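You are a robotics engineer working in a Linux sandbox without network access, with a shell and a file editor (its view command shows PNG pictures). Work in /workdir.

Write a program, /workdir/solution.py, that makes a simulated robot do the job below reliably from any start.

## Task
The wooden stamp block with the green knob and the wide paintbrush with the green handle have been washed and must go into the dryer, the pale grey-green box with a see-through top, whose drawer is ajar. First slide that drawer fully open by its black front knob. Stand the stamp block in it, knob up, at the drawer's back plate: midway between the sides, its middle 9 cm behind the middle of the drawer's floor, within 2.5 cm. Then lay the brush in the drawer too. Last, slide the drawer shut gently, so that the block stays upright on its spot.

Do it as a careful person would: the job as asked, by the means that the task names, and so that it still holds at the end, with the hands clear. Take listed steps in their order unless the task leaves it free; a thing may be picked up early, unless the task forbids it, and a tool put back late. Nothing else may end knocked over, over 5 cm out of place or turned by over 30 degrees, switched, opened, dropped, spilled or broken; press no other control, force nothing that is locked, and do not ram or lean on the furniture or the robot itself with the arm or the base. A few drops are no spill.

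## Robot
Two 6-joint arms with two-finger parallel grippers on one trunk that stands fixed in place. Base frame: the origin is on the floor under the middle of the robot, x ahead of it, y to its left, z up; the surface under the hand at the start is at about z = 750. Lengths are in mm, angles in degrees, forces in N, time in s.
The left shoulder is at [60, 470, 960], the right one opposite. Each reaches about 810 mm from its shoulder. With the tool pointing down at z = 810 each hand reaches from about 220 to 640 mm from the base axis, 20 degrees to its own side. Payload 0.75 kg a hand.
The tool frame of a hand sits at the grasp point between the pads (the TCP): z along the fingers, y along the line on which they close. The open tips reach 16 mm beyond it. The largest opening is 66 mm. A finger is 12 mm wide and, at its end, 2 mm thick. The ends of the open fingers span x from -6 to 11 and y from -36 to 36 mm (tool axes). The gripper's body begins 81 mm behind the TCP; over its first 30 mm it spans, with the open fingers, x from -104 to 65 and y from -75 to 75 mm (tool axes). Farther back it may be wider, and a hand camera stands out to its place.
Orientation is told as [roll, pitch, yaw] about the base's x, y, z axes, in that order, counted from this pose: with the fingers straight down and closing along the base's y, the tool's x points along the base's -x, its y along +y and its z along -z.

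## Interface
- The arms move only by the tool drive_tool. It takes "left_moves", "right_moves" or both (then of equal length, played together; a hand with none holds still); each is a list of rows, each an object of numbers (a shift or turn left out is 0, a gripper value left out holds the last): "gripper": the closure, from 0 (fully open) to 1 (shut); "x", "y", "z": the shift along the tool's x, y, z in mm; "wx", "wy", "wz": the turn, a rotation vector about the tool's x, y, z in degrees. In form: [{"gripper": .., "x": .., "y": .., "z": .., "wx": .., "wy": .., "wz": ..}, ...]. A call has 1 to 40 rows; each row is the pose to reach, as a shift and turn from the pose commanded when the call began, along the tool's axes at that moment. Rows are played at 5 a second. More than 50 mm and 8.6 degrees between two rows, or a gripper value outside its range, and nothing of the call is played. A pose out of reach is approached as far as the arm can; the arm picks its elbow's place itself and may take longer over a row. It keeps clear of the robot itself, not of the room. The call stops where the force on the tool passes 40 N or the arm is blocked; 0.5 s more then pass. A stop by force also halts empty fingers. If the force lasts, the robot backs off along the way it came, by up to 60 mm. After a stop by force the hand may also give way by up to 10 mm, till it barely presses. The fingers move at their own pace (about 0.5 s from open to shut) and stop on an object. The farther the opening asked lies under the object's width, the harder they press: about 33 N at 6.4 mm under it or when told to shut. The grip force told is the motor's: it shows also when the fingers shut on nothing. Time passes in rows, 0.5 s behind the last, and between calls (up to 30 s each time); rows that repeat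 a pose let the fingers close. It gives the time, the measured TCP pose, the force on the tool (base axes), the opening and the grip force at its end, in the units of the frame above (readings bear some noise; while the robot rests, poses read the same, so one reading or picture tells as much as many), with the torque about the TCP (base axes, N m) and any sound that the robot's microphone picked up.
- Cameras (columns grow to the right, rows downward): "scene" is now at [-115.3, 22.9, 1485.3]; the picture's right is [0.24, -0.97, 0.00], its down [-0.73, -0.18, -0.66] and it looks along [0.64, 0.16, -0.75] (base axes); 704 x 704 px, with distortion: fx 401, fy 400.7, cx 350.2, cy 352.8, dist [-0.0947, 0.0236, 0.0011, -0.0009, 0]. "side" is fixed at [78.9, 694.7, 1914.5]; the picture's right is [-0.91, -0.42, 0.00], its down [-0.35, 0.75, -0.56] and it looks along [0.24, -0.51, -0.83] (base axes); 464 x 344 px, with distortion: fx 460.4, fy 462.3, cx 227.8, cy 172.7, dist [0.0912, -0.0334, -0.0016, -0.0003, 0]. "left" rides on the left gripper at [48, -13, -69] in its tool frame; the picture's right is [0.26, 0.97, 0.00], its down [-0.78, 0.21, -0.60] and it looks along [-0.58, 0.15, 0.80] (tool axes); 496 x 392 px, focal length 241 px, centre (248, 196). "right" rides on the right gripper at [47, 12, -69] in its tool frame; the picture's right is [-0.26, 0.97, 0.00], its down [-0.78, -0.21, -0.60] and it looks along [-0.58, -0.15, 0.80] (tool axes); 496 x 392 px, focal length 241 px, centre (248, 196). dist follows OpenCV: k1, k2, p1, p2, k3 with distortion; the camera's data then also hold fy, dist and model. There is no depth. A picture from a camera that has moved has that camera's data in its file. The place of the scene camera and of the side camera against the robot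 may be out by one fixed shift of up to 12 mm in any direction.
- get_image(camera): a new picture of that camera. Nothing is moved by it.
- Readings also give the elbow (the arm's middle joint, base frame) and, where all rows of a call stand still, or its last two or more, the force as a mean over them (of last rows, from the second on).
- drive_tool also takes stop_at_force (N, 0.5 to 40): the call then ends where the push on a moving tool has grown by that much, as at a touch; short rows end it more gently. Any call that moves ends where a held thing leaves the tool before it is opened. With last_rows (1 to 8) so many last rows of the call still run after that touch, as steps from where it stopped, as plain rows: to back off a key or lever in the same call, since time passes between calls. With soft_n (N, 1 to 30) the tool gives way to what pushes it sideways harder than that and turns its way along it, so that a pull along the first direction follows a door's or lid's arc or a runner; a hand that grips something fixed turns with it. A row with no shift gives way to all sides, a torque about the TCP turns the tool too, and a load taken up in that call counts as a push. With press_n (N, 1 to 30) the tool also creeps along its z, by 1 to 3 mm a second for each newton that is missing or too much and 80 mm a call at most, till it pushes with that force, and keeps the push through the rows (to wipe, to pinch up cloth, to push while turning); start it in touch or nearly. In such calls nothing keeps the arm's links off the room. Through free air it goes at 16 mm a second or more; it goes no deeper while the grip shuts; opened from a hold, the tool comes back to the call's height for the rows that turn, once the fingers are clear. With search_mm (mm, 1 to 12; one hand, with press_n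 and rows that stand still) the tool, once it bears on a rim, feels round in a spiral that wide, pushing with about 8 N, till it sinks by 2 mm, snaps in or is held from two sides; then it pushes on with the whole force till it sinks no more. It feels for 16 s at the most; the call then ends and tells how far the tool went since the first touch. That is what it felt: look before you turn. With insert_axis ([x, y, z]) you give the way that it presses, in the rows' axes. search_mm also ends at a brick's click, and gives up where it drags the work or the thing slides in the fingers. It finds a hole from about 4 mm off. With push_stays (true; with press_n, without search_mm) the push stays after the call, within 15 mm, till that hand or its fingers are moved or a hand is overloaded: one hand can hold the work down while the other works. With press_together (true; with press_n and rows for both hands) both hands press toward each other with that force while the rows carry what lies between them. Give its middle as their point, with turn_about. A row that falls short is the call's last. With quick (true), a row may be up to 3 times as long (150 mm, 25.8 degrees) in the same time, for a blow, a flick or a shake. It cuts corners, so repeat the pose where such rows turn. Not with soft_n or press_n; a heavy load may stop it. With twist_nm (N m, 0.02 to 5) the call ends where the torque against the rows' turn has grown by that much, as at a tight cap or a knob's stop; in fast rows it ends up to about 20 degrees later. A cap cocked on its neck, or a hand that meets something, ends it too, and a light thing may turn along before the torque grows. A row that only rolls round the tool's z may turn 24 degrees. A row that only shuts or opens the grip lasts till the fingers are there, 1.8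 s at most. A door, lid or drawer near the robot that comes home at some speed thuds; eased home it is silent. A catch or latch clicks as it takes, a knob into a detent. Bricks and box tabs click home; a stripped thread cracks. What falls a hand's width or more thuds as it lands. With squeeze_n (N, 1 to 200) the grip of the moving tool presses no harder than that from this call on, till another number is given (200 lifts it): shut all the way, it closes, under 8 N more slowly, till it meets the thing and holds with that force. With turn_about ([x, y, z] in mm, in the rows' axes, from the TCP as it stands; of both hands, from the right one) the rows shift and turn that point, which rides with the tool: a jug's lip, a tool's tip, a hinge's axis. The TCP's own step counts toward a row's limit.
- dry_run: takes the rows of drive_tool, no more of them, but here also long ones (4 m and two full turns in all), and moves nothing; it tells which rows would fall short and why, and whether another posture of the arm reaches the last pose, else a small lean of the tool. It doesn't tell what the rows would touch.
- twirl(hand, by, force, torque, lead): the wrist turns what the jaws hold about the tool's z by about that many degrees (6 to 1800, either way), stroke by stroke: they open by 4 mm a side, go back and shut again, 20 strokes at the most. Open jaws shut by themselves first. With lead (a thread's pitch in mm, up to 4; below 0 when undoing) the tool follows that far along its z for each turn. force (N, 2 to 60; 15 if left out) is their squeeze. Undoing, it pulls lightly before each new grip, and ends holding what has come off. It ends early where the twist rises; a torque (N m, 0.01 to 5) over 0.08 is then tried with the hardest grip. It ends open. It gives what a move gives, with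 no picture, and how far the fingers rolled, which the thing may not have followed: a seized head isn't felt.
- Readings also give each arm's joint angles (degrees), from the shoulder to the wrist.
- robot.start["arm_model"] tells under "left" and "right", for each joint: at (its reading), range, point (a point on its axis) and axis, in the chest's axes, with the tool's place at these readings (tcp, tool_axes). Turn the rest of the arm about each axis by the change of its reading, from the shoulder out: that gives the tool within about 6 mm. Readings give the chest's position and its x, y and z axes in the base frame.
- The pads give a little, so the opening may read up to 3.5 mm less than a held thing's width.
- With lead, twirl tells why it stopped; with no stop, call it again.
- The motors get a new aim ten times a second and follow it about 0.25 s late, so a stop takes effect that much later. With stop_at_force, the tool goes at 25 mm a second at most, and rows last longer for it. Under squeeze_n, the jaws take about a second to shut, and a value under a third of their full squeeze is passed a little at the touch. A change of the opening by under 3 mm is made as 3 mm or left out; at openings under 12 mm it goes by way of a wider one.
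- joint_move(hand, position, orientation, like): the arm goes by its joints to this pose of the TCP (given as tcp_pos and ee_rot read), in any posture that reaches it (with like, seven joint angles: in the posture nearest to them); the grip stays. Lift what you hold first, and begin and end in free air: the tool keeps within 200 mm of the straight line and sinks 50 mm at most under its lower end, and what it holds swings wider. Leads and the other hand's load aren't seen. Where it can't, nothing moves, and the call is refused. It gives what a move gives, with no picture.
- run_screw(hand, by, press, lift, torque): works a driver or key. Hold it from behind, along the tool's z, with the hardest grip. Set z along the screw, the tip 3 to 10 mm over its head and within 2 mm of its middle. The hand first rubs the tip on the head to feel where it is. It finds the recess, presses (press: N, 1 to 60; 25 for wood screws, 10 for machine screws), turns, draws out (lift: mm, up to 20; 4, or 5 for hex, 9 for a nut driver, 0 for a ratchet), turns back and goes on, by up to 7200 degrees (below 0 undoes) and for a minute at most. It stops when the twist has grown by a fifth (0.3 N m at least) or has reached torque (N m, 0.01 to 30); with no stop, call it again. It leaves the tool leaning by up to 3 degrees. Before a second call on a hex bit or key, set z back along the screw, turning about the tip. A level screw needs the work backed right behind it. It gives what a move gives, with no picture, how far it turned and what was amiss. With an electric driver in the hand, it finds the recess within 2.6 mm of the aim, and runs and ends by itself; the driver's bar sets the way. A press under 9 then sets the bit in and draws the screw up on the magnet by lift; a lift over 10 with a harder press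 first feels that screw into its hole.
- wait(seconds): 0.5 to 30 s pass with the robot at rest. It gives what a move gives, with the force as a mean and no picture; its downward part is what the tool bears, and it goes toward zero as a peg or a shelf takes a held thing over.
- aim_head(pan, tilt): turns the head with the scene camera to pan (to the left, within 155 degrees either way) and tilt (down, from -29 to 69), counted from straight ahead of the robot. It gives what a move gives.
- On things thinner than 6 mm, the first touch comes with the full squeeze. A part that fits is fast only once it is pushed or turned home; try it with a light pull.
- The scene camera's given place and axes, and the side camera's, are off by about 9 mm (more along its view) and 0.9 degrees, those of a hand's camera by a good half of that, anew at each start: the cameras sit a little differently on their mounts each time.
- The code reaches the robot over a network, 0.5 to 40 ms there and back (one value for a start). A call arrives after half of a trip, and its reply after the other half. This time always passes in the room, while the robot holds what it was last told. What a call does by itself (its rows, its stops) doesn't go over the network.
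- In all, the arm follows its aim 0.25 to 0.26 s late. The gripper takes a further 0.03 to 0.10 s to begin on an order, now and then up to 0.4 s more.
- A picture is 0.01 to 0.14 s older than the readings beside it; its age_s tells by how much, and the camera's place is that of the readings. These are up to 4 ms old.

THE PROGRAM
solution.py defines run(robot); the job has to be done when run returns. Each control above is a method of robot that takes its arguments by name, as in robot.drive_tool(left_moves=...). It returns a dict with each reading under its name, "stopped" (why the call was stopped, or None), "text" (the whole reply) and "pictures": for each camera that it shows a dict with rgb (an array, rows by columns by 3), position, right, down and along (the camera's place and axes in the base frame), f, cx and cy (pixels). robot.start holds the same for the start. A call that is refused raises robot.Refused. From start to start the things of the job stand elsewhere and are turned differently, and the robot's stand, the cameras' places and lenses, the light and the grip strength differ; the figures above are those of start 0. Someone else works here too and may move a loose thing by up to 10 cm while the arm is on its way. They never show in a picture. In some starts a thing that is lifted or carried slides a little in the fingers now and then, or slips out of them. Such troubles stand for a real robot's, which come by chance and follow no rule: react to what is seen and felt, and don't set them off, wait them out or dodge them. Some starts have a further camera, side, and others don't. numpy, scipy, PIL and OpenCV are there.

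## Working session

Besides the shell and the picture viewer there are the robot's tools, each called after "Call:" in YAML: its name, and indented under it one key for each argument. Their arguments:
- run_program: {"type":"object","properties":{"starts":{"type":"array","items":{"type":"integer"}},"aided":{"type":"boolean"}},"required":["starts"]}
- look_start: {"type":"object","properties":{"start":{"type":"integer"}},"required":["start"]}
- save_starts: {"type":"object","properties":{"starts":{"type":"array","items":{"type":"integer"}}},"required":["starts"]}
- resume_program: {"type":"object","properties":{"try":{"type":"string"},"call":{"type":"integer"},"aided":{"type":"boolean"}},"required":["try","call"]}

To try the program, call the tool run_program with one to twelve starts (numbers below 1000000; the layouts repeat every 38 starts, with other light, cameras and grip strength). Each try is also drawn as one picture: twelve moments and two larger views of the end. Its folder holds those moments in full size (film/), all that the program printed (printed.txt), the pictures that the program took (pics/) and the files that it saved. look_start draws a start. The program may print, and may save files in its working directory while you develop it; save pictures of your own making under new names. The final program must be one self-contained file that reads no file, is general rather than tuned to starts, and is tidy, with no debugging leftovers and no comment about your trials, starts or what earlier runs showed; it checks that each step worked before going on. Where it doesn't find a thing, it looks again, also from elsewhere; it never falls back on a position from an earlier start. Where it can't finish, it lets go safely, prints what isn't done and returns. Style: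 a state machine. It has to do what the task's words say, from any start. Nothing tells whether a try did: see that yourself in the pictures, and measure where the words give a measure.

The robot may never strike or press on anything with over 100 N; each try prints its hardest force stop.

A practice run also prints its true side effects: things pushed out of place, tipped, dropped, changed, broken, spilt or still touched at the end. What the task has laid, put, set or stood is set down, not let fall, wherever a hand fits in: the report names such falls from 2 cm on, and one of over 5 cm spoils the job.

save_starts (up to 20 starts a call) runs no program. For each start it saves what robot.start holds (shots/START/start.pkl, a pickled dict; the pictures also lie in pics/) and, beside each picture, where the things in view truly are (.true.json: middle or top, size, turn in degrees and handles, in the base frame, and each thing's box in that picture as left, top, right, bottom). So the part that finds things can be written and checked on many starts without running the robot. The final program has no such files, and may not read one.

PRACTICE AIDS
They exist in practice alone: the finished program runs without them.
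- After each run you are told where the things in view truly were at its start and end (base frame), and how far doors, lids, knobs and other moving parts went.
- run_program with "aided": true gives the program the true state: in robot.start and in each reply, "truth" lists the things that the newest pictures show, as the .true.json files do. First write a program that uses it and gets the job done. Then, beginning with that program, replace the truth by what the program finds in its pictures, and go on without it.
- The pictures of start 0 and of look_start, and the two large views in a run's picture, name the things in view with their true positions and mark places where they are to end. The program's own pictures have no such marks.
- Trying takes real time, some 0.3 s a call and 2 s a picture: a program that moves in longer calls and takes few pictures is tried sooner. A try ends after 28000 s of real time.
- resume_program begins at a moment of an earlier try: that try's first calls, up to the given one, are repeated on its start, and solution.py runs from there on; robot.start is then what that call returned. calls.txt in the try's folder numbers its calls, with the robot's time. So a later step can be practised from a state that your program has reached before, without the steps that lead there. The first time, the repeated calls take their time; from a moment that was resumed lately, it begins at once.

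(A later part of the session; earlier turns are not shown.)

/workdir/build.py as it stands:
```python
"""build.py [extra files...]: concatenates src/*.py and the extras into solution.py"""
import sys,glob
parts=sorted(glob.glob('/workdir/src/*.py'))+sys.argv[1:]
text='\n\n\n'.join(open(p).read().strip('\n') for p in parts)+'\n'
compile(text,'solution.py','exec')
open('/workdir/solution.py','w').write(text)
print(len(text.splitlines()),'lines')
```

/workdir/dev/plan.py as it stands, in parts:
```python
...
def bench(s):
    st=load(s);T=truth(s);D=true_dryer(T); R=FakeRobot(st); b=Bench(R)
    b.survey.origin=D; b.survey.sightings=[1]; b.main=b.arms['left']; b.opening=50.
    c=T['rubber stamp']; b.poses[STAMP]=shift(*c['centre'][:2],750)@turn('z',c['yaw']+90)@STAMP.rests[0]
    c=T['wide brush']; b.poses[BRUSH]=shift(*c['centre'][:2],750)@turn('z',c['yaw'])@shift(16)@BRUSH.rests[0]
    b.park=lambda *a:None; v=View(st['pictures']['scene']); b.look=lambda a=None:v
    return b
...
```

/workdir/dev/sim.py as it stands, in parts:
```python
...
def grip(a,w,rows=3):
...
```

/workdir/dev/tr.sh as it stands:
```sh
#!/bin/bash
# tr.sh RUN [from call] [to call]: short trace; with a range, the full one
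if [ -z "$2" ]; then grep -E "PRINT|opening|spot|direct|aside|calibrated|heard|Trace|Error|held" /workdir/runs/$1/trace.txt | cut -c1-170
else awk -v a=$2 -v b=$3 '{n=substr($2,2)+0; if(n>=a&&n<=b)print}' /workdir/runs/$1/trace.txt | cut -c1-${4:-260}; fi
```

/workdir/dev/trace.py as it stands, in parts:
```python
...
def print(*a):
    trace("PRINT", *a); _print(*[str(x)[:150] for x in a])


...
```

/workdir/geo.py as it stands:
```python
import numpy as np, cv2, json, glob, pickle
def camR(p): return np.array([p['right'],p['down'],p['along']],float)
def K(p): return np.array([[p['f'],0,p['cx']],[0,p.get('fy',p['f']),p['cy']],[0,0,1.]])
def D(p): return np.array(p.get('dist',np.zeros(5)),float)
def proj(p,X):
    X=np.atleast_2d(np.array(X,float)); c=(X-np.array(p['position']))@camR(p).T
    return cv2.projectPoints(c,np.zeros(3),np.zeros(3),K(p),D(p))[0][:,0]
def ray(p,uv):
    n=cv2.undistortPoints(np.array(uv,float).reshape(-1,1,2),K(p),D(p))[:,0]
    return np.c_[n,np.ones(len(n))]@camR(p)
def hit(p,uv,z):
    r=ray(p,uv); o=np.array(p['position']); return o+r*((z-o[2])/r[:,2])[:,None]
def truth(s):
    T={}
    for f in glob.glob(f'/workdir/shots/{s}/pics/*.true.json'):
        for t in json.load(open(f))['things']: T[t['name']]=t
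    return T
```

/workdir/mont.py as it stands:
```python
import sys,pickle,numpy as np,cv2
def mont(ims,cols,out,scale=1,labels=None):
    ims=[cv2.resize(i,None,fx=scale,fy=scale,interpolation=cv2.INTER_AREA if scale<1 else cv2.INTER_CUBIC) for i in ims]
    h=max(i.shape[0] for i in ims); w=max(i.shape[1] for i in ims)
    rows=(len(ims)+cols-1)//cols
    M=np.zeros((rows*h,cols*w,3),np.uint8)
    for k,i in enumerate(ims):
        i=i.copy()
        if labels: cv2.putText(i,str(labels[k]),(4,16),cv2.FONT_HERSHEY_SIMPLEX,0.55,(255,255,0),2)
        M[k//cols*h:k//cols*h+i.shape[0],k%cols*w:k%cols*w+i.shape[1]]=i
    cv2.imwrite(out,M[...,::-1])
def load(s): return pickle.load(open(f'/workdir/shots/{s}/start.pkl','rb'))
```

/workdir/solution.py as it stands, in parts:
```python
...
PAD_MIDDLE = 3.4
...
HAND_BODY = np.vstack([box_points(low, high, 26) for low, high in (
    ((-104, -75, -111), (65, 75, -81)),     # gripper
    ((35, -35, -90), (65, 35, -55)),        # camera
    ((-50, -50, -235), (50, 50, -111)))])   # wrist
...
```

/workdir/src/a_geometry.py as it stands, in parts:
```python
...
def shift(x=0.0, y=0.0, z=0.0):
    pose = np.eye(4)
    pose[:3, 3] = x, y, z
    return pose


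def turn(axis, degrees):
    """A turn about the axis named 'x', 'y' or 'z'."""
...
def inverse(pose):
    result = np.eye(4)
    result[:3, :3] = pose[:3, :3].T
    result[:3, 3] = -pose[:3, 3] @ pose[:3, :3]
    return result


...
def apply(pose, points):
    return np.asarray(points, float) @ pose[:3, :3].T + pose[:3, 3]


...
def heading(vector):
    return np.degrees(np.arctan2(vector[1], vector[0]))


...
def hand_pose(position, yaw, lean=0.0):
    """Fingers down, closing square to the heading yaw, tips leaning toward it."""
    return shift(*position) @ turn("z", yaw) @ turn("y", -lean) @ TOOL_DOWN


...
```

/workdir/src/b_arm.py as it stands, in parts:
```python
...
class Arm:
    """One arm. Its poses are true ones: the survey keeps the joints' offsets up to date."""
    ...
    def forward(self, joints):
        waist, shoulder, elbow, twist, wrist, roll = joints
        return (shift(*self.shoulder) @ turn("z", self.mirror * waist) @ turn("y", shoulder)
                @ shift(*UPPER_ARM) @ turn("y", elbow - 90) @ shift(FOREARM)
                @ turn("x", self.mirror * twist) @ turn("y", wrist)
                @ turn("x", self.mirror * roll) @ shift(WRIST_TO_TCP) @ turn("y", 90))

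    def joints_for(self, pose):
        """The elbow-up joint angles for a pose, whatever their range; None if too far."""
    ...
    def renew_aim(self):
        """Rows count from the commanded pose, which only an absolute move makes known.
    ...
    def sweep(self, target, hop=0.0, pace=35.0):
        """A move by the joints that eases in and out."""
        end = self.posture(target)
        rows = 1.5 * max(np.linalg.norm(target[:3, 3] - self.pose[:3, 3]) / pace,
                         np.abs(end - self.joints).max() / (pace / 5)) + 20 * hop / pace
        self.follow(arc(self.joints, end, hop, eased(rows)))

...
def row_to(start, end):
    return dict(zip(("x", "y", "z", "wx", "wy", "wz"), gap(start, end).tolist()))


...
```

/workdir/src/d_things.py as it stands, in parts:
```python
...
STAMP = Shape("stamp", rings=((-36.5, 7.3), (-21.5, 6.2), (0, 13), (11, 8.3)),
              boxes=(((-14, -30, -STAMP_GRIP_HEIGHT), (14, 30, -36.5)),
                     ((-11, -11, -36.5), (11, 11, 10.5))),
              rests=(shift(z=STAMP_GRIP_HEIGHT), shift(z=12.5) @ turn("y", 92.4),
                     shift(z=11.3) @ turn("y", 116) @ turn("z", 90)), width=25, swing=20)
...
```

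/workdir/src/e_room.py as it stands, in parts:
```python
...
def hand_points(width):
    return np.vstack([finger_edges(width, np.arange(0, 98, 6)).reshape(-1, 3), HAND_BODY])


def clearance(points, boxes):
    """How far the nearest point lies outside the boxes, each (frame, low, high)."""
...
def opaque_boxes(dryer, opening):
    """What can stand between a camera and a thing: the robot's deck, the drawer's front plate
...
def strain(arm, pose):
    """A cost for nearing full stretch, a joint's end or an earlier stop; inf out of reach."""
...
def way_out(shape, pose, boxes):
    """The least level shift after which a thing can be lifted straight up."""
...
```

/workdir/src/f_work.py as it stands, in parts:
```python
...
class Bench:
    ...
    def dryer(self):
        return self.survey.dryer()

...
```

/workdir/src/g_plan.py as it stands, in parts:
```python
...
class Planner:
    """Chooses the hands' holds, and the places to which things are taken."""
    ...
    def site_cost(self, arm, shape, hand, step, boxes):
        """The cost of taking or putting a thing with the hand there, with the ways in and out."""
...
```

```bash
cd /workdir/dev; cat lib.py; export OMP_NUM_THREADS=1 OPENBLAS_NUM_THREADS=1; (timeout 500 python3 sim.py 1,2 12 > /tmp/s1.txt &  timeout 500 python3 sim.py 3,4 12 > /tmp/s2.txt; wait); cat /tmp/s1.txt /tmp/s2.txt; ls ../shots/12/pics
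```

```text
import glob,sys,types,pickle,os
import numpy as np, cv2
sys.path.insert(0,'/workdir')
np.set_printoptions(precision=2,suppress=True,linewidth=200)
S=types.ModuleType('S'); sys.modules['S']=S
for p in sorted(glob.glob('/workdir/src/*.py')):
    exec(compile(open(p).read(),p,'exec'),S.__dict__)
globals().update({k:v for k,v in S.__dict__.items() if not k.startswith('__')})
from mont import mont,load
from geo import truth
class FakeRobot:
    class Refused(Exception): pass
    def __init__(s,start): s.start=start
def true_dryer(T):
    d=T['dryer drawer'];a=-np.array(d['axis'],float);a/=np.linalg.norm(a)
    o=np.array(d['handles'][0])+a*(27+d['now'])-[0,0,58]
    return shift(*o)@turn('z',heading(a))
def mkview(e):
    v=View(e['pic']); v.pose=e['pose']; v.tag=e['tag']; v.truth=e['truth']
    if e['side']:
        v.arm=types.SimpleNamespace(side=e['side'],mount=e['mount']); v.width=e['width']; v.read=e['read']; v.hide_fingers()
    return v
def logviews(run):
    G=pickle.load(open(f'/workdir/runs/{run}/log.pkl','rb')); return G,[mkview(e) for e in G['views']]
def plane(v,o,ax,ay,xr,yr,k=6):
    X,Y=np.meshgrid(np.arange(*xr,1/k),np.arange(*yr,1/k)); P=np.array(o)+X[...,None]*ax+Y[...,None]*np.array(ay)
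    q=v.project(P).astype(np.float32); im=cv2.remap(v.rgb,q[...,0],q[...,1],cv2.INTER_CUBIC)
    im=np.clip(im*1.5,0,255).astype(np.uint8)
    for x in range(int(np.ceil(xr[0]/10)*10),xr[1],10): im[::4,int((x-xr[0])*k)]=(255,255,0) if x==0 else (255,255,255)
    for y in range(int(np.ceil(yr[0]/10)*10),yr[1],10): im[int((y-yr[0])*k),::4]=(255,255,0) if y==0 else (255,255,255)
    return im[::-1].copy()
def overlay(v,shape,pose,size=400,mask=None):
    q=v.project(apply(pose,shape.ring_points)); c=(q.reshape(-1,2).min(0)+q.reshape(-1,2).max(0))/2; h=max(np.ptp(q.reshape(-1,2),axis=0).max()*.65,22)+8
    k=size/2/h; A=np.array([[k,0,size/2-k*c[0]],[0,k,size/2-k*c[1]]])
    im=np.clip(cv2.warpAffine(v.rgb,A,(size,size),flags=cv2.INTER_CUBIC)*1.4,0,255).astype(np.uint8)
    m=cv2.warpAffine((green_mask(v) if mask is None else mask).astype(np.uint8),A,(size,size),flags=cv2.INTER_NEAREST)
    cv2.drawContours(im,cv2.findContours(m,cv2.RETR_LIST,cv2.CHAIN_APPROX_NONE)[0],-1,(0,255,0),1)
    s=np.zeros((size,size),np.uint8)
    for pr in zip(q,q[1:]): cv2.fillConvexPoly(s,cv2.convexHull((np.vstack(pr)*k+A[:,2]).round().astype(np.int32)),1)
    cv2.drawContours(im,cv2.findContours(s,cv2.RETR_LIST,cv2.CHAIN_APPROX_NONE)[0],-1,(255,0,255),1)
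    if shape is STAMP:
        b=v.project(apply(pose,box_points(*STAMP.boxes[0],np.inf)))*k+A[:,2]
        cv2.polylines(im,[cv2.convexHull(b.round().astype(np.int32))],True,(0,255,255),1)
    return im
def scatter(pts,title,w=380,h=260,yr=None):
    """pts: (x,y,colour)"""
    im=np.full((h,w,3),255,np.uint8)
    if not pts: return im
    X=np.array([p[0] for p in pts]);Y=np.array([p[1] for p in pts]); x0,x1=X.min()-1e-6,X.max()+1e-6; y0,y1=yr or (Y.min()-.05,Y.max()+.05)
    fx=lambda x:int(35+(x-x0)/(x1-x0)*(w-45)); fy=lambda y:int(h-18-(y-y0)/(y1-y0)*(h-36))
    st=10**np.floor(np.log10((y1-y0)/2)); st*=5 if (y1-y0)/st>14 else 2 if (y1-y0)/st>8 else 1
    for y in np.arange(np.ceil(y0/st)*st,y1,st): cv2.line(im,(35,fy(y)),(w,fy(y)),(220,220,220),1); cv2.putText(im,'%.1f'%y,(0,fy(y)+4),0,.38,(0,0,0),1)
    for x in np.linspace(x0,x1,5): cv2.putText(im,'%.0f'%x,(fx(x)-12,h-4),0,.38,(0,0,0),1)
    for x,y,c in pts: cv2.circle(im,(fx(x),fy(y)),2,c,-1)
    cv2.putText(im,title,(40,12),0,.42,(0,0,0),1); return im
12 1 FAIL  ['Could not stand the stamp at the back plate: no hand can take the stamp where it lies', 'Could not stand the stamp at the back plate: no hand can take the stamp where it lies', 'Could not stand the stamp at the back plate: no hand can take the stamp where it lies', 'Could not stand the stamp at the back plate: no hand can take the stamp where it lies', 'Could not stand the stamp at the back plate: no hand can take the stamp where it lies', 'Not done: stand the stamp at the back plate; lay the brush in the drawer; slide the drawer']
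12 3 ok {'deck': (-18, 'pick_up'), 'dryer': (2, 'set_down')} []
12 4 ok  
000_left.json
000_left.png
000_left.true.json
000_right.json
000_right.png
000_right.true.json
000_scene.json
000_scene.png
000_scene.true.json
000_side.json
000_side.png
000_side.true.json
```

```bash
cd /workdir/dev; cat /tmp/s1.txt /tmp/s2.txt | cut -c1-300; pgrep -af sim.py; cat plan.py
```

```text
12 1 FAIL  ['Could not stand the stamp at the back plate: no hand can take the stamp where it lies', 'Could not stand the stamp at the back plate: no hand can take the stamp where it lies', 'Could not stand the stamp at the back plate: no hand can take the stamp where it lies', 'Could not stand the 
12 3 ok {'deck': (-18, 'pick_up'), 'dryer': (2, 'set_down')} []
12 4 ok  
from lib import *
import time
def bench(s):
    st=load(s);T=truth(s);D=true_dryer(T); R=FakeRobot(st); b=Bench(R)
    b.survey.origin=D; b.survey.sightings=[1]; b.main=b.arms['left']; b.opening=50.
    c=T['rubber stamp']; b.poses[STAMP]=shift(*c['centre'][:2],750)@turn('z',c['yaw']+90)@STAMP.rests[0]
    c=T['wide brush']; b.poses[BRUSH]=shift(*c['centre'][:2],750)@turn('z',c['yaw'])@shift(16)@BRUSH.rests[0]
    b.park=lambda *a:None; v=View(st['pictures']['scene']); b.look=lambda a=None:v
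    return b
def desc(b,m):
    h=inverse(b.dryer)@m.goal@m.grasp; g=inverse(b.dryer)@m.goal
    return f"{m.arm.side[0]}->{g[:2,3].round()} tilt {np.degrees(np.arccos(-h[2,2])):.0f}/{np.degrees(np.arcsin(h[2,1])):.0f} hd {heading(-h[:3,0]):.0f}"
def kd(h): return f"lean {np.degrees(np.arcsin(h[0,2])):.0f} roll {np.degrees(np.arcsin(h[2,1])):.0f}"
if __name__=='__main__':
  for s in map(int,sys.argv[1:]) if len(sys.argv)>1 else range(38):
    b=bench(s); P=Planner(b); t=time.time(); o=f'{s:2}'
    try:
        for sh in (BRUSH,STAMP):
            if b.in_drawers_way(sh,b.poses[sh],8):
                c,m=P.aside(sh); o+=f' ASIDE {sh.name} {c:.1f} {desc(b,m)};'; b.poses[sh]=m.goal
        o+=' open '+kd(P.knob_hold(205)); b.opening=205.
        for sh in (STAMP,BRUSH):
            for k in range(3):
                c=P.direct(sh)[0]; m=P.stowing(sh); o+=f' | {sh.name} {c:.1f} {desc(b,m)}'; b.poses[sh]=m.goal
                if b.in_place(sh,b.poses[sh]): break
        o+=' | shut '+kd(P.knob_hold(0))
    except Setback as e: o+=' !!! '+str(e)
    print(o,'%.0fs'%(time.time()-t),flush=True)
```

View /workdir/shots/12/pics/000_scene.png

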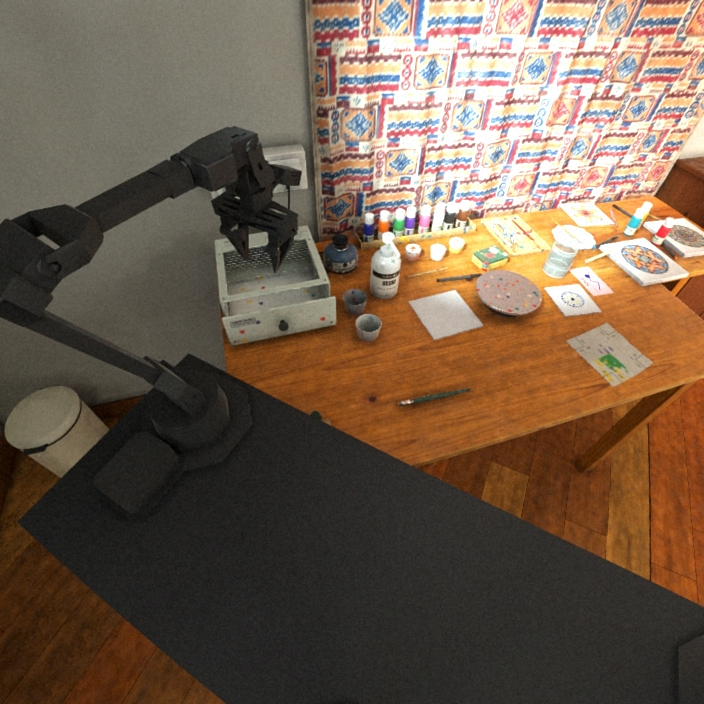

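```bash
cd /workdir/dev; export OMP_NUM_THREADS=1 OPENBLAS_NUM_THREADS=1; cat > p12.py <<'E'
from plan import *
b=bench(12); P=Planner(b); b.opening=205.
p=b.poses[STAMP]; print(p[:3,3],heading(p[:3,0]))
boxes=b.boxes(STAMP); step=way_out(STAMP,p,boxes); print(step)
for arm in b.arms.values():
  out=[]
  for yaw,lean,tilt in itertools.product(range(0,360,15),range(-40,51,10),(0,-15,15,-30,30)):
    hand=shift(*p[:3,3])@turn('z',yaw)@turn('x',tilt)@hand_pose((0,0,0),0,lean)@shift(-PAD_MIDDLE,0,4)
    c=P.site_cost(arm,STAMP,hand,step,boxes)
    if c<np.inf: out.append((round(c,1),yaw,lean,tilt,round(strain(arm,hand),1),round(clearance(apply(hand,hand_points(45)),boxes),1),arm.joints_for(hand).round()))
  out.sort(key=lambda o:o[0]); print(arm.side,len(out))
  for o in out[:14]: print(o)
  print('nonneg'); 
  for o in [o for o in out if o[2]>=0][:6]: print(o)
for s in range(38):
    T=truth(s); print(s,np.round(T['rubber stamp']['centre'][:2]),np.round(T['wide brush']['centre'][:2]),end=' | ')
E
python3 p12.py
```

```text
[192.  286.  805.5] 45.0
[45.  0.  0.]
left 0
nonneg
right 0
nonneg
0 [325. 196.] [318.   2.] | 1 [280. 177.] [281.  70.] | 2 [391. 161.] [ 281. -172.] | 3 [318. 198.] [235.   1.] | 4 [334. 101.] [492.  99.] | 5 [339. 132.] [ 325. -199.] | 6 [248. 175.] [332. -76.] | 7 [286. 169.] [448.  58.] | 8 [237. 211.] [ 281. -118.] | 9 [343. 141.] [ 425. -167.] | 10 [242. 173.] [312. -26.] | 11 [237. 153.] [296. -45.] | 12 [192. 286.] [388. 100.] | 13 [265. 185.] [282. -25.] | 14 [282. 130.] [368. -35.] | 15 [283. 124.] [468.  47.] | 16 [318. 135.] [442. -38.] | 17 [382. 140.] [476.  61.] | 18 [302. 118.] [437.  89.] | 19 [341. 102.] [320.   0.] | 20 [373. 192.] [ 353. -119.] | 21 [363. 217.] [267. -46.] | 22 [344. 161.] [ 274. -107.] | 23 [350. 200.] [300. -41.]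 | 24 [300. 150.] [ 244. -229.] | 25 [285. 118.] [ 314. -200.] | 26 [327. 220.] [326.  93.] | 27 [474. -45.] [391. -74.] | 28 [283. 208.] [ 306. -180.] | 29 [283. 111.] [ 356. -104.] | 30 [337. 106.] [505.  35.] | 31 [286. 202.] [269. -99.] | 32 [333. 109.] [530. 137.] | 33 [280. 166.] [249. -24.] | 34 [391. 127.] [ 447. -186.] | 35 [350. 150.] [538.  70.] | 36 [423. 130.] [442. -76.] | 37 [319. 215.] [325.  64.] | 
```

```bash
cd /workdir/dev; export OMP_NUM_THREADS=1 OPENBLAS_NUM_THREADS=1; cat > p12.py <<'E'
from plan import *
b=bench(12); P=Planner(b)
p=b.poses[STAMP]; print(p[:3,3],heading(p[:3,0]), apply(inverse(b.dryer),p[:3,3]), b.dryer[:3,3])
for op in (50.,205.):
 b.opening=op
 boxes=b.boxes(STAMP); step=way_out(STAMP,p,boxes); print(step)
 for arm in b.arms.values():
  out=[]
  for yaw,lean,tilt in itertools.product(range(0,360,15),range(-50,51,10),(0,-15,15,-30,30)):
    hand=shift(*p[:3,3])@turn('z',yaw)@turn('x',tilt)@hand_pose((0,0,0),0,lean)@shift(-PAD_MIDDLE,0,4)
    c=strain(arm,hand)
    if c<np.inf:
        pts=apply(hand,hand_points(45)); rooms=[clearance(pts,[x]) for x in boxes]
        out.append((round(min(rooms),1),int(np.argmin(rooms)),yaw,lean,tilt,round(c,1),round(P.site_cost(arm,STAMP,hand,step,boxes),1),round(apply(hand,HAND_BODY)[:,2].min()-750),arm.joints_for(hand).round()))
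  out.sort(key=lambda o:-o[0]); print(op,arm.side,len(out))
  for o in out[:12]: print(*o)
E
python3 p12.py; bash tr.sh 018_start12 | head -40
```

```text
[192.  286.  805.5] 45.0 [-337.22  -18.38   55.5 ] [417.45 537.45 750.  ]
[45.  0.  0.]
50.0 left 999
-6.3 0 180 20 0 0.0 inf 82 [  43.   10.  138.   18.   48. -151.]
-6.3 0 180 20 -15 0.0 inf 72 [  50.   15.  131.    7.   58. -133.]
-6.3 0 180 20 -30 0.0 inf 61 [  55.   23.  123.    0.   70. -120.]
-6.3 0 180 20 30 0.0 inf 61 [ 25.  10. 149.  55.  44. 151.]
-7.0 0 0 -10 0 0.0 inf 111 [ 47.   6. 142.  12.  39.  38.]
-7.7 0 0 -10 -15 0.0 inf 91 [ 38.   3. 149.  36.  32.   6.]
-7.7 0 0 -10 15 0.0 inf 91 [ 54.  12. 134.  -1.  52.  56.]
-8.3 0 0 -10 -30 0.6 inf 68 [ 27.   5. 154.  66.  34. -36.]
-8.3 0 0 -10 30 0.0 inf 68 [ 59.  20. 126.  -7.  65.  66.]
-8.5 0 0 -20 0 0.0 inf 91 [ 42.  11. 137.  18.  48.  28.]
-8.5 0 0 -20 -15 0.0 inf 70 [ 34.   9. 144.  35.  43.   2.]
-8.5 0 0 -20 15 0.0 inf 70 [ 49.  16. 130.   7.  58.  47.]
50.0 right 0
[45.  0.  0.]
205.0 left 999
-6.3 0 180 20 0 0.0 inf 82 [  43.   10.  138.   18.   48. -151.]
-6.3 0 180 20 -15 0.0 inf 72 [  50.   15.  131.    7.   58. -133.]
-6.3 0 180 20 -30 0.0 inf 61 [  55.   23.  123.    0.   70. -120.]
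-6.3 0 180 20 30 0.0 inf 61 [ 25.  10. 149.  55.  44. 151.]
-7.0 0 0 -10 0 0.0 inf 111 [ 47.   6. 142.  12.  39.  38.]
-7.7 0 0 -10 -15 0.0 inf 91 [ 38.   3. 149.  36.  32.   6.]
-7.7 0 0 -10 15 0.0 inf 91 [ 54.  12. 134.  -1.  52.  56.]
-8.3 0 0 -10 -30 0.6 inf 68 [ 27.   5. 154.  66.  34. -36.]
-8.3 0 0 -10 30 0.0 inf 68 [ 59.  20. 126.  -7.  65.  66.]
-8.5 0 0 -20 0 0.0 inf 91 [ 42.  11. 137.  18.  48.  28.]
-8.5 0 0 -20 -15 0.0 inf 70 [ 34.   9. 144.  35.  43.   2.]
-8.5 0 0 -20 15 0.0 inf 70 [ 49.  16. 130.   7.  58.  47.]
205.0 right 0
  30.2 c15  CLEAR_WAY   calibrated [ 0.4 -0.1  0.3 -1.6 -1.2 -0.5] opening 49.6 [419.2 537.7 749.5] 44.9
  36.5 c17  CLEAR_WAY   spot brush [-328.4 -273.1    6.4] up0.02 hx88 hz88 [379.1 112.5 755.9]
  37.7 c19  CLEAR_WAY   spot stamp False False
  40.6 c21  CLEAR_WAY   spot stamp False False
  50.4 c25  CLEAR_WAY   spot stamp False False
  53.2 c27  CLEAR_WAY   spot stamp False False
  60.7 c29  CLEAR_WAY   spot stamp False False
  64.2 c31  CLEAR_WAY   spot stamp False False
  70.9 c35  CLEAR_WAY   spot stamp False False
  73.6 c37  CLEAR_WAY   spot stamp False False
  79.2 c39  CLEAR_WAY   spot stamp [-336.4  -18.3   55.5] up1.00 hx9 hz0 [193.6 287.4 805. ]
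  90.8 c42  OPEN_DRAWER opening 50.8
 105.7 c50  OPEN_DRAWER opening 202.8
 111.2 c55  OPEN_DRAWER opening 202.5
 112.2 c57  STAND_STAMP opening 202.7
 115.0 c59  STAND_STAMP spot stamp [-336.4  -19.2   55.5] up1.00 hx1 hz0 [194.3 286.9 805. ]
 115.0 c59  STAND_STAMP direct 133.9 1s [-19.   -0.   72.5] up1.00 hx-168 hz0
 152.2 c61  STAND_STAMP aside 64.3 33s ('left', '[-220.  -240.    55.5] up1.00 hx30 hz0')
 163.9 c64  PICK_UP     spot stamp [-336.1  -17.8   55.5] up1.00 hx4 hz0 [193.5 288.  805. ]
 165.8 c66  PICK_UP     spot stamp [-335.5  -19.4   55.5] up1.00 hx4 hz0 [195.  287.3 805. ]
 208.4 c91  STAND_STAMP opening 202.0
 211.3 c93  STAND_STAMP spot stamp [-224.7 -240.8   55.5] up1.00 hx28 hz0 [429.7 208.5 805. ]
 211.3 c93  STAND_STAMP direct 3.3 2s [-13.    0.   72.5] up1.00 hx-0 hz0
 215.5 c95  PICK_UP     spot stamp [-224.8 -240.4   55.5] up1.00 hx28 hz0 [429.4 208.7 805. ]
 217.4 c97  PICK_UP     spot stamp [-225.4 -241.1   55.5] up1.00 hx25 hz0 [429.5 207.8 805. ]
 249.2 c119 STAND_STAMP opening 199.9
 253.9 c121 STAND_STAMP spot stamp [-10.8  -0.9  72.5] up1.00 hx0 hz0 [412.2 529.4 822. ]
 258.6 c123 LAY_BRUSH   opening 200.3
 261.9 c125 LAY_BRUSH   spot brush [-327.8 -273.1    5.8] up0.02 hx88 hz88 [379.5 112.8 755.3]
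 261.9 c125 LAY_BRUSH   direct 0.0 1s [-113.    16.    22.8] up0.02 hx90 hz90
 267.0 c127 PICK_UP     spot brush [-327.2 -273.8    5.8] up0.02 hx89 hz89 [380.4 112.8 755.3]
 268.8 c129 PICK_UP     spot brush [-327.2 -273.2    5.8] up0.02 hx88 hz88 [379.9 113.2 755.3]
 311.1 c159 LAY_BRUSH   opening 202.6
 314.6 c161 LAY_BRUSH   spot brush [-113.7   16.2   22.8] up0.02 hx91 hz91 [327.2 469.  772.3]
 317.7 c163 SHUT_DRAWER spot stamp [-12.4  -1.   72.5] up1.00 hx-1 hz0 [411.1 528.2 822. ]
 322.5 c165 SHUT_DRAWER opening 202.5
 337.4 c171 SHUT_DRAWER   l 9  [399.7 523.5 808.4] F [-13.3   1.1   3.4] w 20.8 28.0 {'heard': 'click'}
 337.4 c171 SHUT_DRAWER opening 1.2
 343.7 c176 SHUT_DRAWER opening 1.0
 347.1 c179 CHECK_STAMP spot lid [-3.3 -0.8  0. ]
```

```bash
cd /workdir/dev; bash tr.sh 018_start12 59 92 200; cat m.py; python3 m.py 018_start12 $(grep -E "c(64|66|39|59) .*look" ../runs/018_start12/trace.txt | awk '{print $5}') ; ls ../runs/018_start12/film
```

```text
 115.0 c59  STAND_STAMP look 21 left
 115.0 c59  STAND_STAMP    grades [0.97, 0.97, 0.61, 0.48]
 115.0 c59  STAND_STAMP spot stamp [-336.4  -19.2   55.5] up1.00 hx1 hz0 [194.3 286.9 805. ]
 115.0 c59  STAND_STAMP direct 133.9 1s [-19.   -0.   72.5] up1.00 hx-168 hz0
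 152.2 c60  STAND_STAMP   l 33  [ 247.   516.9 1070.7] F [-0.2 -1.2 -9.5] w 65.8 0.1 
 152.2 c61  STAND_STAMP look 22 scene
 152.2 c61  STAND_STAMP aside 64.3 33s ('left', '[-220.  -240.    55.5] up1.00 hx30 hz0')
 152.2 c61  PICK_UP     ENTER
 161.8 c62  PICK_UP       l 33  [250.9 319.3 920. ] F [ 2.2 -0.9  6.9] w 65.8 0.0 
 163.9 c63  PICK_UP       l 8  [216.1 284.6 883.2] F [ 3.  -0.9  6.9] w 65.8 0.0 
 163.9 c64  PICK_UP     look 23 left
 163.9 c64  PICK_UP        grades [0.76, 0.75, 0.75, 0.42]
 163.9 c64  PICK_UP     spot stamp [-336.1  -17.8   55.5] up1.00 hx4 hz0 [193.5 288.  805. ]
 165.8 c65  PICK_UP       l 5  [202.3 285.5 849.4] F [ 2.9 -0.7  6.5] w 65.8 0.0 
 165.8 c65  PICK_UP        line err [ 0.8 -0.6  0.3] [-0.1  0.3  0.3]
 165.8 c66  PICK_UP     look 24 left
 165.8 c66  PICK_UP        grades [0.75, 0.74, 0.27, 0.25]
 165.8 c66  PICK_UP     spot stamp [-335.5  -19.4   55.5] up1.00 hx4 hz0 [195.  287.3 805. ]
 167.8 c67  PICK_UP       l 3 g0.32 [201.9 285.8 849. ] F [ 2.5 -0.6  4.5] w 44.7 0.1 
 169.9 c68  PICK_UP       l 8  [192.9 283.6 813.4] F [ 3.2 -2.7  6.7] w 44.7 0.0 
 169.9 c68  PICK_UP        line err [ 2.4 -1.5  0.5] [-0.2  0.3  0.3]
 170.8 c69  PICK_UP       l 2  [190.4 285.1 812.4] F [ 4.1 -1.6  2.6] w 44.7 0.1 
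 170.8 c69  PICK_UP        line err [-0.2  0.1 -0.8] [ 0.1  0.  -0.1]
 172.3 c70  PICK_UP       l 4 g1.00 [189.6 285.2 812. ] F [ 1.4 -1.6  3.9] w 24.4 28.2 
 175.2 c71  PICK_UP       l 12  [236.4 285.1 816.4] F [-10.3   6.4   1.9] w 23.7 27.9 
 175.2 c71  PICK_UP        line err [ 1.  -0.4  0.1] [-0.1  0.1  0.2]
 177.4 c72  PICK_UP       l 8  [236.4 285.5 883.5] F [ -1.8   1.9 -10.1] w 23.7 28.2 
 177.4 c72  PICK_UP        line err [1.7 0.5 1. ] [ 0.1  0.2 -0.2]
 177.4 c73  PICK_UP     look 25 left
 177.4 c73  SET_DOWN    ENTER
 182.0 c74  SET_DOWN      l 20  [428.6 211.1 881.1] F [-16.8   8.2  -0.7] w 23.7 28.7 
 182.0 c74  SET_DOWN    carried peak 167
 182.0 c75  SET_DOWN    look 26 left
 183.7 c76  SET_DOWN      l 6  [428.9 210.5 834.1] F [ 4.5 -1.6  5.7] w 23.7 28.6 
 183.7 c76  SET_DOWN       line err [ 0.6  0.6 -2.5] [ 0.5 -0.  -0.1]
 184.6 c77  SET_DOWN      l 2  [426.6 210.  833.3] F [18.8 -9.3 -4.6] w 23.7 28.1 
 184.6 c77  SET_DOWN       line err [-1.9  0.  -3.4] [ 0.  -0.3  0.1]
 185.6 c78  SET_DOWN      l 2  [428.8 210.  837.1] F [-3.4  0.4 -8.9] w 23.7 27.8 
 185.6 c78  SET_DOWN       line err [ 0.8 -0.1  0.5] [-0.1  0.2  0.3]
 186.9 c79  SET_DOWN      l 4  [429.2 210.3 825.4] F [-1.6  0.1  4.1] w 23.7 28.2 
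 186.9 c79  SET_DOWN       line err [ 0.9  0.3 -1.4] [0.2 0.2 0.1]
 188.0 c80  SET_DOWN      l 2  [428.5 209.6 816.4] F [ 4.3 -3.   4.4] w 23.7 27.8 
 188.0 c80  SET_DOWN       line err [-0.4  0.1 -1.6] [ 0.1 -0.  -0.1]
 188.7 c81  SET_DOWN      l 1  [427.9 210.2 813.9] F [ 3.3 -1.2  4.1] w 23.7 27.9 
 189.4 c82  SET_DOWN      l 1  [428.2 209.9 812.1] F [ 3.3 -1.3  5.4] w 23.7 27.3 
 190.2 c83  SET_DOWN      l 1  [428.3 209.7 811.9] F [1.1 0.1 8.4] w 23.7 28.5 
 190.2 c83  SET_DOWN    felt True
 190.9 c84  SET_DOWN      l 1  [428.3 209.6 811.9] F [-7.3  3.7  5. ] w 23.7 28.3 
 190.9 c85  SET_DOWN    look 27 left
 190.9 c85  SET_DOWN    touched -0.9
 193.2 c86  SET_DOWN      l 4 g0.32 [428.3 209.5 811.8] F [ 3.9 -1.2  1.3] w 44.7 0.1 
 195.4 c87  SET_DOWN      l 8  [451.4 223.3 883.5] F [-4.   0.8 -8.3] w 44.7 0.1 
 195.4 c87  SET_DOWN       line err [1.4 0.5 1.4] [-0.1  0.1 -0.1]
 196.7 c88  SET_DOWN      l 3 g0.00 [452.1 223.7 885.6] F [ 6.6 -3.3 -5.1] w 65.5 0.1 
 196.7 c88  STAND_STAMP ENTER
 204.3 c89  STAND_STAMP   l 35  [302.9 295.1 904.2] F [12.  -9.2 -1.8] w 65.5 0.0 
 208.4 c90  STAND_STAMP   l 18  [256.2 343.2 876.9] F [ 2.  -0.9  3.9] w 65.5 0.1 
 208.4 c91  STAND_STAMP look 28 left
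 208.4 c91  STAND_STAMP    knob [-225.5   -0.6   58. ]
 208.4 c91  STAND_STAMP opening 202.0
 211.3 c92  STAND_STAMP   l 10  [423.4 203.8 886.1] F [-14.1   9.5   0.7] w 65.5 0.0 
"""m.py RUN [indices]: montage of logged views"""
from lib import *
G,V=logviews(sys.argv[1]); idx=[int(a) for a in sys.argv[2:]] or range(len(V))
ims=[cv2.resize(V[i].rgb,(496,392)) if V[i].arm is None else V[i].rgb[::-1,::-1].copy() for i in idx]
n=len(ims); mont(ims,5 if n>12 else 4 if n>6 else 3,'/workdir/v/a.png',0.6 if n>12 else 0.75 if n>6 else 1,[V[i].tag for i in idx])
00_0s.png
01_19s.png
02_45s.png
03_61s.png
04_79s.png
05_102s.png
06_152s.png
07_182s.png
08_215s.png
09_259s.png
10_311s.png
11_352s.png
```

View /workdir/v/a.png

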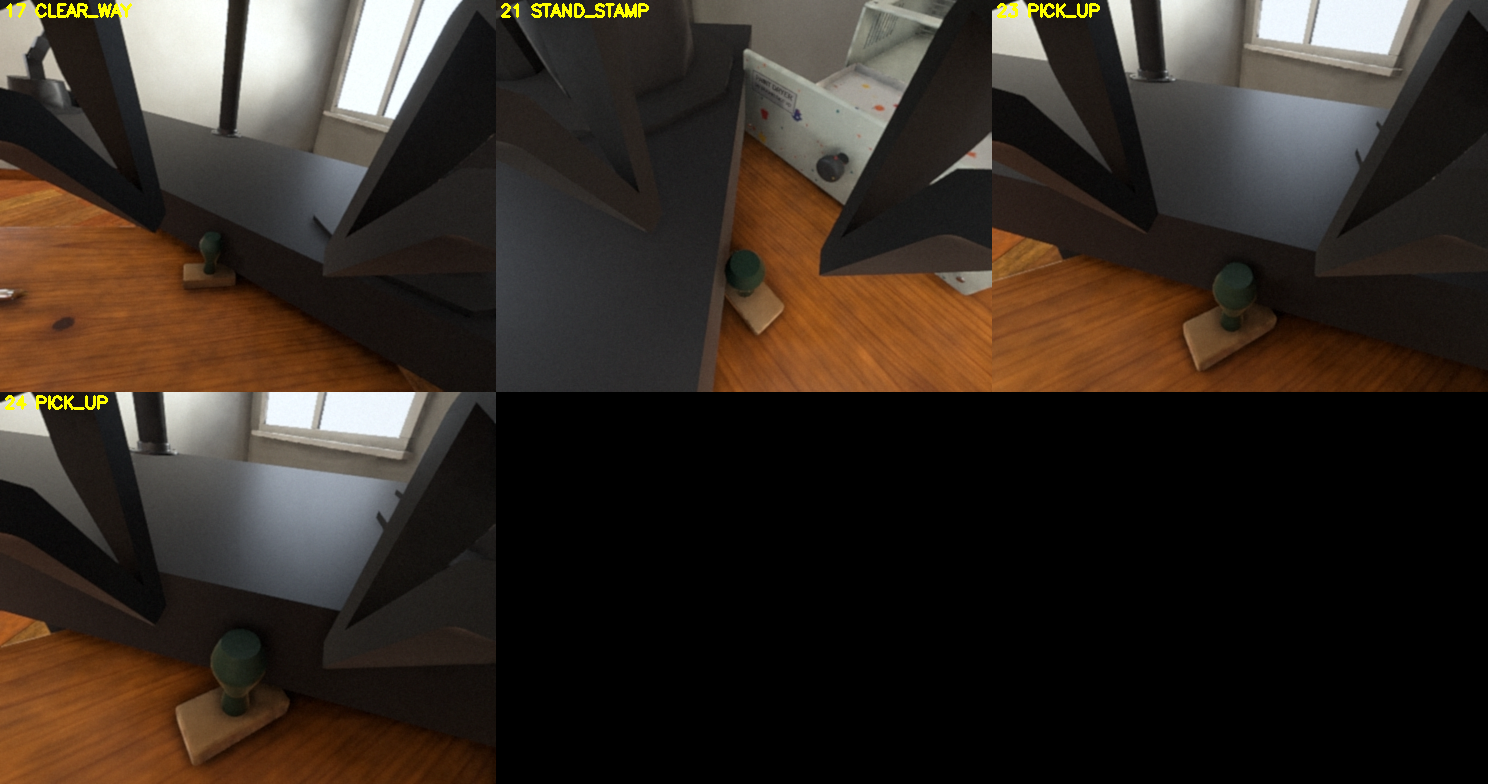

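```bash
cd /workdir; grep -H -iE "itself|clear of|kept|out of reach" runs/*/trace.txt | cut -c1-420 | head -20
```

```text
runs/021_start88/trace.txt:  25.0 c10  CLEAR_WAY     l 24  [ 160.7  425.9 1014.9] F [-0.9 -8.5  3.9] w 65.9 0.0 {'left hand out of reach, approached as far as the arm can': "row 19 (row 19: the arm would meet the robot's body; short by 4.0 mm and 1.0 degrees)"}
runs/021_start88/trace.txt:  25.0 c10  CLEAR_WAY   PRINT Could not clear the drawer's way: the left arm stopped: out of reach
runs/021_start88/trace.txt:  26.6 c12  CLEAR_WAY     l 3  [ 160.6  426.  1013.8] F [ 0.5 -5.   8.2] w 65.9 0.1 {'left hand out of reach, approached as far as the arm can': "row 1 (row 1: the arm would meet the robot's body; short by 10.0 mm and 3.0 degrees)"}
runs/021_start88/trace.txt:  26.6 c12  CLEAR_WAY   PRINT Could not clear the drawer's way: the left arm stopped: out of reach
runs/021_start88/trace.txt:  27.6 c14  CLEAR_WAY     l 3  [ 160.6  426.  1013.6] F [-0.3 -4.8  6.2] w 65.9 0.0 {'left hand out of reach, approached as far as the arm can': "row 1 (row 1: the arm would meet the robot's body; short by 11.0 mm and 4.0 degrees)"}
runs/021_start88/trace.txt:  27.6 c14  CLEAR_WAY   PRINT Could not clear the drawer's way: the left arm stopped: out of reach
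runs/021_start88/trace.txt:  28.5 c16  CLEAR_WAY     l 3  [ 160.6  426.1 1013.4] F [ 0.7 -3.9  6.8] w 65.9 0.2 {'left hand out of reach, approached as far as the arm can': "row 1 (row 1: the arm would meet the robot's body; short by 12.0 mm and 4.0 degrees)"}
runs/021_start88/trace.txt:  28.5 c16  CLEAR_WAY   PRINT Could not clear the drawer's way: the left arm stopped: out of reach
runs/021_start88/trace.txt:  29.4 c18  CLEAR_WAY     l 3  [ 160.6  425.1 1012.3] F [-4.5 -5.4  6.2] w 65.9 0.0 {'left hand out of reach, approached as far as the arm can': "row 1 (row 1: the arm would meet the robot's body; short by 9.0 mm and 3.0 degrees)"}
runs/021_start88/trace.txt:  29.4 c18  CLEAR_WAY   PRINT Could not clear the drawer's way: the left arm stopped: out of reach
```

```bash
cd /workdir; cat > dev/probe.py <<'E'
def run(robot):
    arm = Arm(robot, "left")
    arm.renew_aim()
    deck = opaque_boxes(np.eye(4), 0)[:1]
    for yaw, lean, z in ((180, 20, 812), (180, 20, 802), (180, 35, 808), (0, -20, 808), (0, -35, 808)):
        arm.sweep(hand_pose((270, 286, 950), yaw, lean)); arm.grip(45)
        out = []
        for x in range(198, 170, -3):
            p = hand_pose((x, 286, z), yaw, lean)
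            r = robot.dry_run(left_moves=[row_to(arm.forward(arm.aim), q) for q in (p @ shift(z=-60), p)])
            t = r["text"]
            out.append((x, round(clearance(apply(p, hand_points(45)), deck)), int("body" in t)))
        print(yaw, lean, z, out)
    print(t[:400])
E
python3 build.py dev/probe.py
```

```text
1812 lines
```

Call:
run_program:
  starts: [12]
  aided: true

```text
start 12: the program ran to its end; ended at 29 s after 63 calls; force stops 0; side effects: none; picture: runs/022_start12/film.png
truly, at the start (base frame, mm): dryer drawer middle [425.0, 546.0, 782.0], slid to 50.0 (shut 0.0, open 205.0); rubber stamp middle [192.0, 286.0, 783.0], turned -45.0 degrees; dryer tray top [457.0, 578.0, 765.0], turned -45.0 degrees; wide brush middle [388.0, 100.0, 756.0], turned 133.0 degrees; gesso cup middle [488.0, 318.0, 771.0], turned -45.0 degrees; gesso pump middle [653.0, 349.0, 923.0], slid to -0.0 (shut 0.0, open 13.0); mixing cup middle [555.0, 392.0, 771.0], turned -45.0 degrees; paint dryer middle [513.0, 633.0, 802.0], turned -45.0 degrees; dryer dial middle [646.0, 646.0, 861.0], turned to 0.0 degrees (shut 0.0, open 180.0); gesso bottle middle [661.0, 357.0, 820.0], turned -45.0 degrees
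truly, at the end (base frame, mm): dryer drawer middle [425.0, 546.0, 782.0], slid to 50.0 (shut 0.0, open 205.0); rubber stamp middle [192.0, 286.0, 783.0], turned -45.0 degrees; dryer tray top [457.0, 578.0, 765.0], turned -45.0 degrees; wide brush middle [388.0, 100.0, 756.0], turned 133.0 degrees; gesso cup middle [488.0, 318.0, 771.0], turned -45.0 degrees; pen drawer middle [401.0, 175.0, 667.0], slid to 0.0 (shut 0.0, open 300.0); mixing cup middle [555.0, 392.0, 771.0], turned -45.0 degrees; gesso pump middle [653.0, 349.0, 923.0], slid to -0.0 (shut 0.0, open 13.0); gesso bottle middle [661.0, 357.0, 820.0], turned -45.0 degrees; practice canvas board middle [658.0, 170.0, 752.0], turned -41.0 degrees
truly, parts that move: dryer drawer slides from 0 (shut) to 205 (open) mm: 50 at the start, 50 to 50 on the way, 50 at the end; gesso pump slides from 0 (shut) to 13 (open) mm: -0 at the start, -0 to -0 on the way, -0 at the end; dryer dial turns from 0 (shut) to 180 (open) degrees: 0 at the start, 0 to 0 on the way, 0 at the end; pen drawer slides from 0 (shut) to 300 (open) mm: 0 at the start, 0 to 0 on the way, 0 at the end
180 20 812 [(198, 12, 0), (195, 9, 0), (192, 6, 0), (189, 3, 0), (186, 0, 1), (183, -3, 1), (180, -6, 1), (177, -9, 1), (174, -12, 1), (171, -15, 1)]
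180 20 802 [(198, 12, 0), (195, 9, 0), (192, 6, 0), (189, 3, 0), (186, 0, 1), (183, -3, 1), (180, -6, 1), (177, -9, 1), (174, -12, 1), (171, -15, 1)]
180 35 808 [(198, 9, 0), (195, 6, 0), (192, 3, 0), (189, 0, 1), (186, -3, 1), (183, -6, 1), (180, -9, 1), (177, -12, 1), (174, -15, 1), (171, -18, 1)]
0 -20 808 [(198, 4, 0), (195, 1, 0), (192, -2, 1), (189, -5, 1), (186, -8, 1), (183, -11, 1), (180, -14, 1), (177, -17, 1), (174, -20, 1), (171, -23, 1)]
0 -35 808 [(198, 1, 0), (195, -2, 0), (192, -5, 1), (189, -8, 1), (186, -11, 1), (183, -14, 1), (180, -17, 1), (177, -20, 1), (174, -23, 1), (171, -26, 1)]
left hand would fall short: row 2 (row 2: the arm would meet the robot's body; short by 42.0 mm and 0.0 degrees; no clear posture reaches the last pose from here)
```

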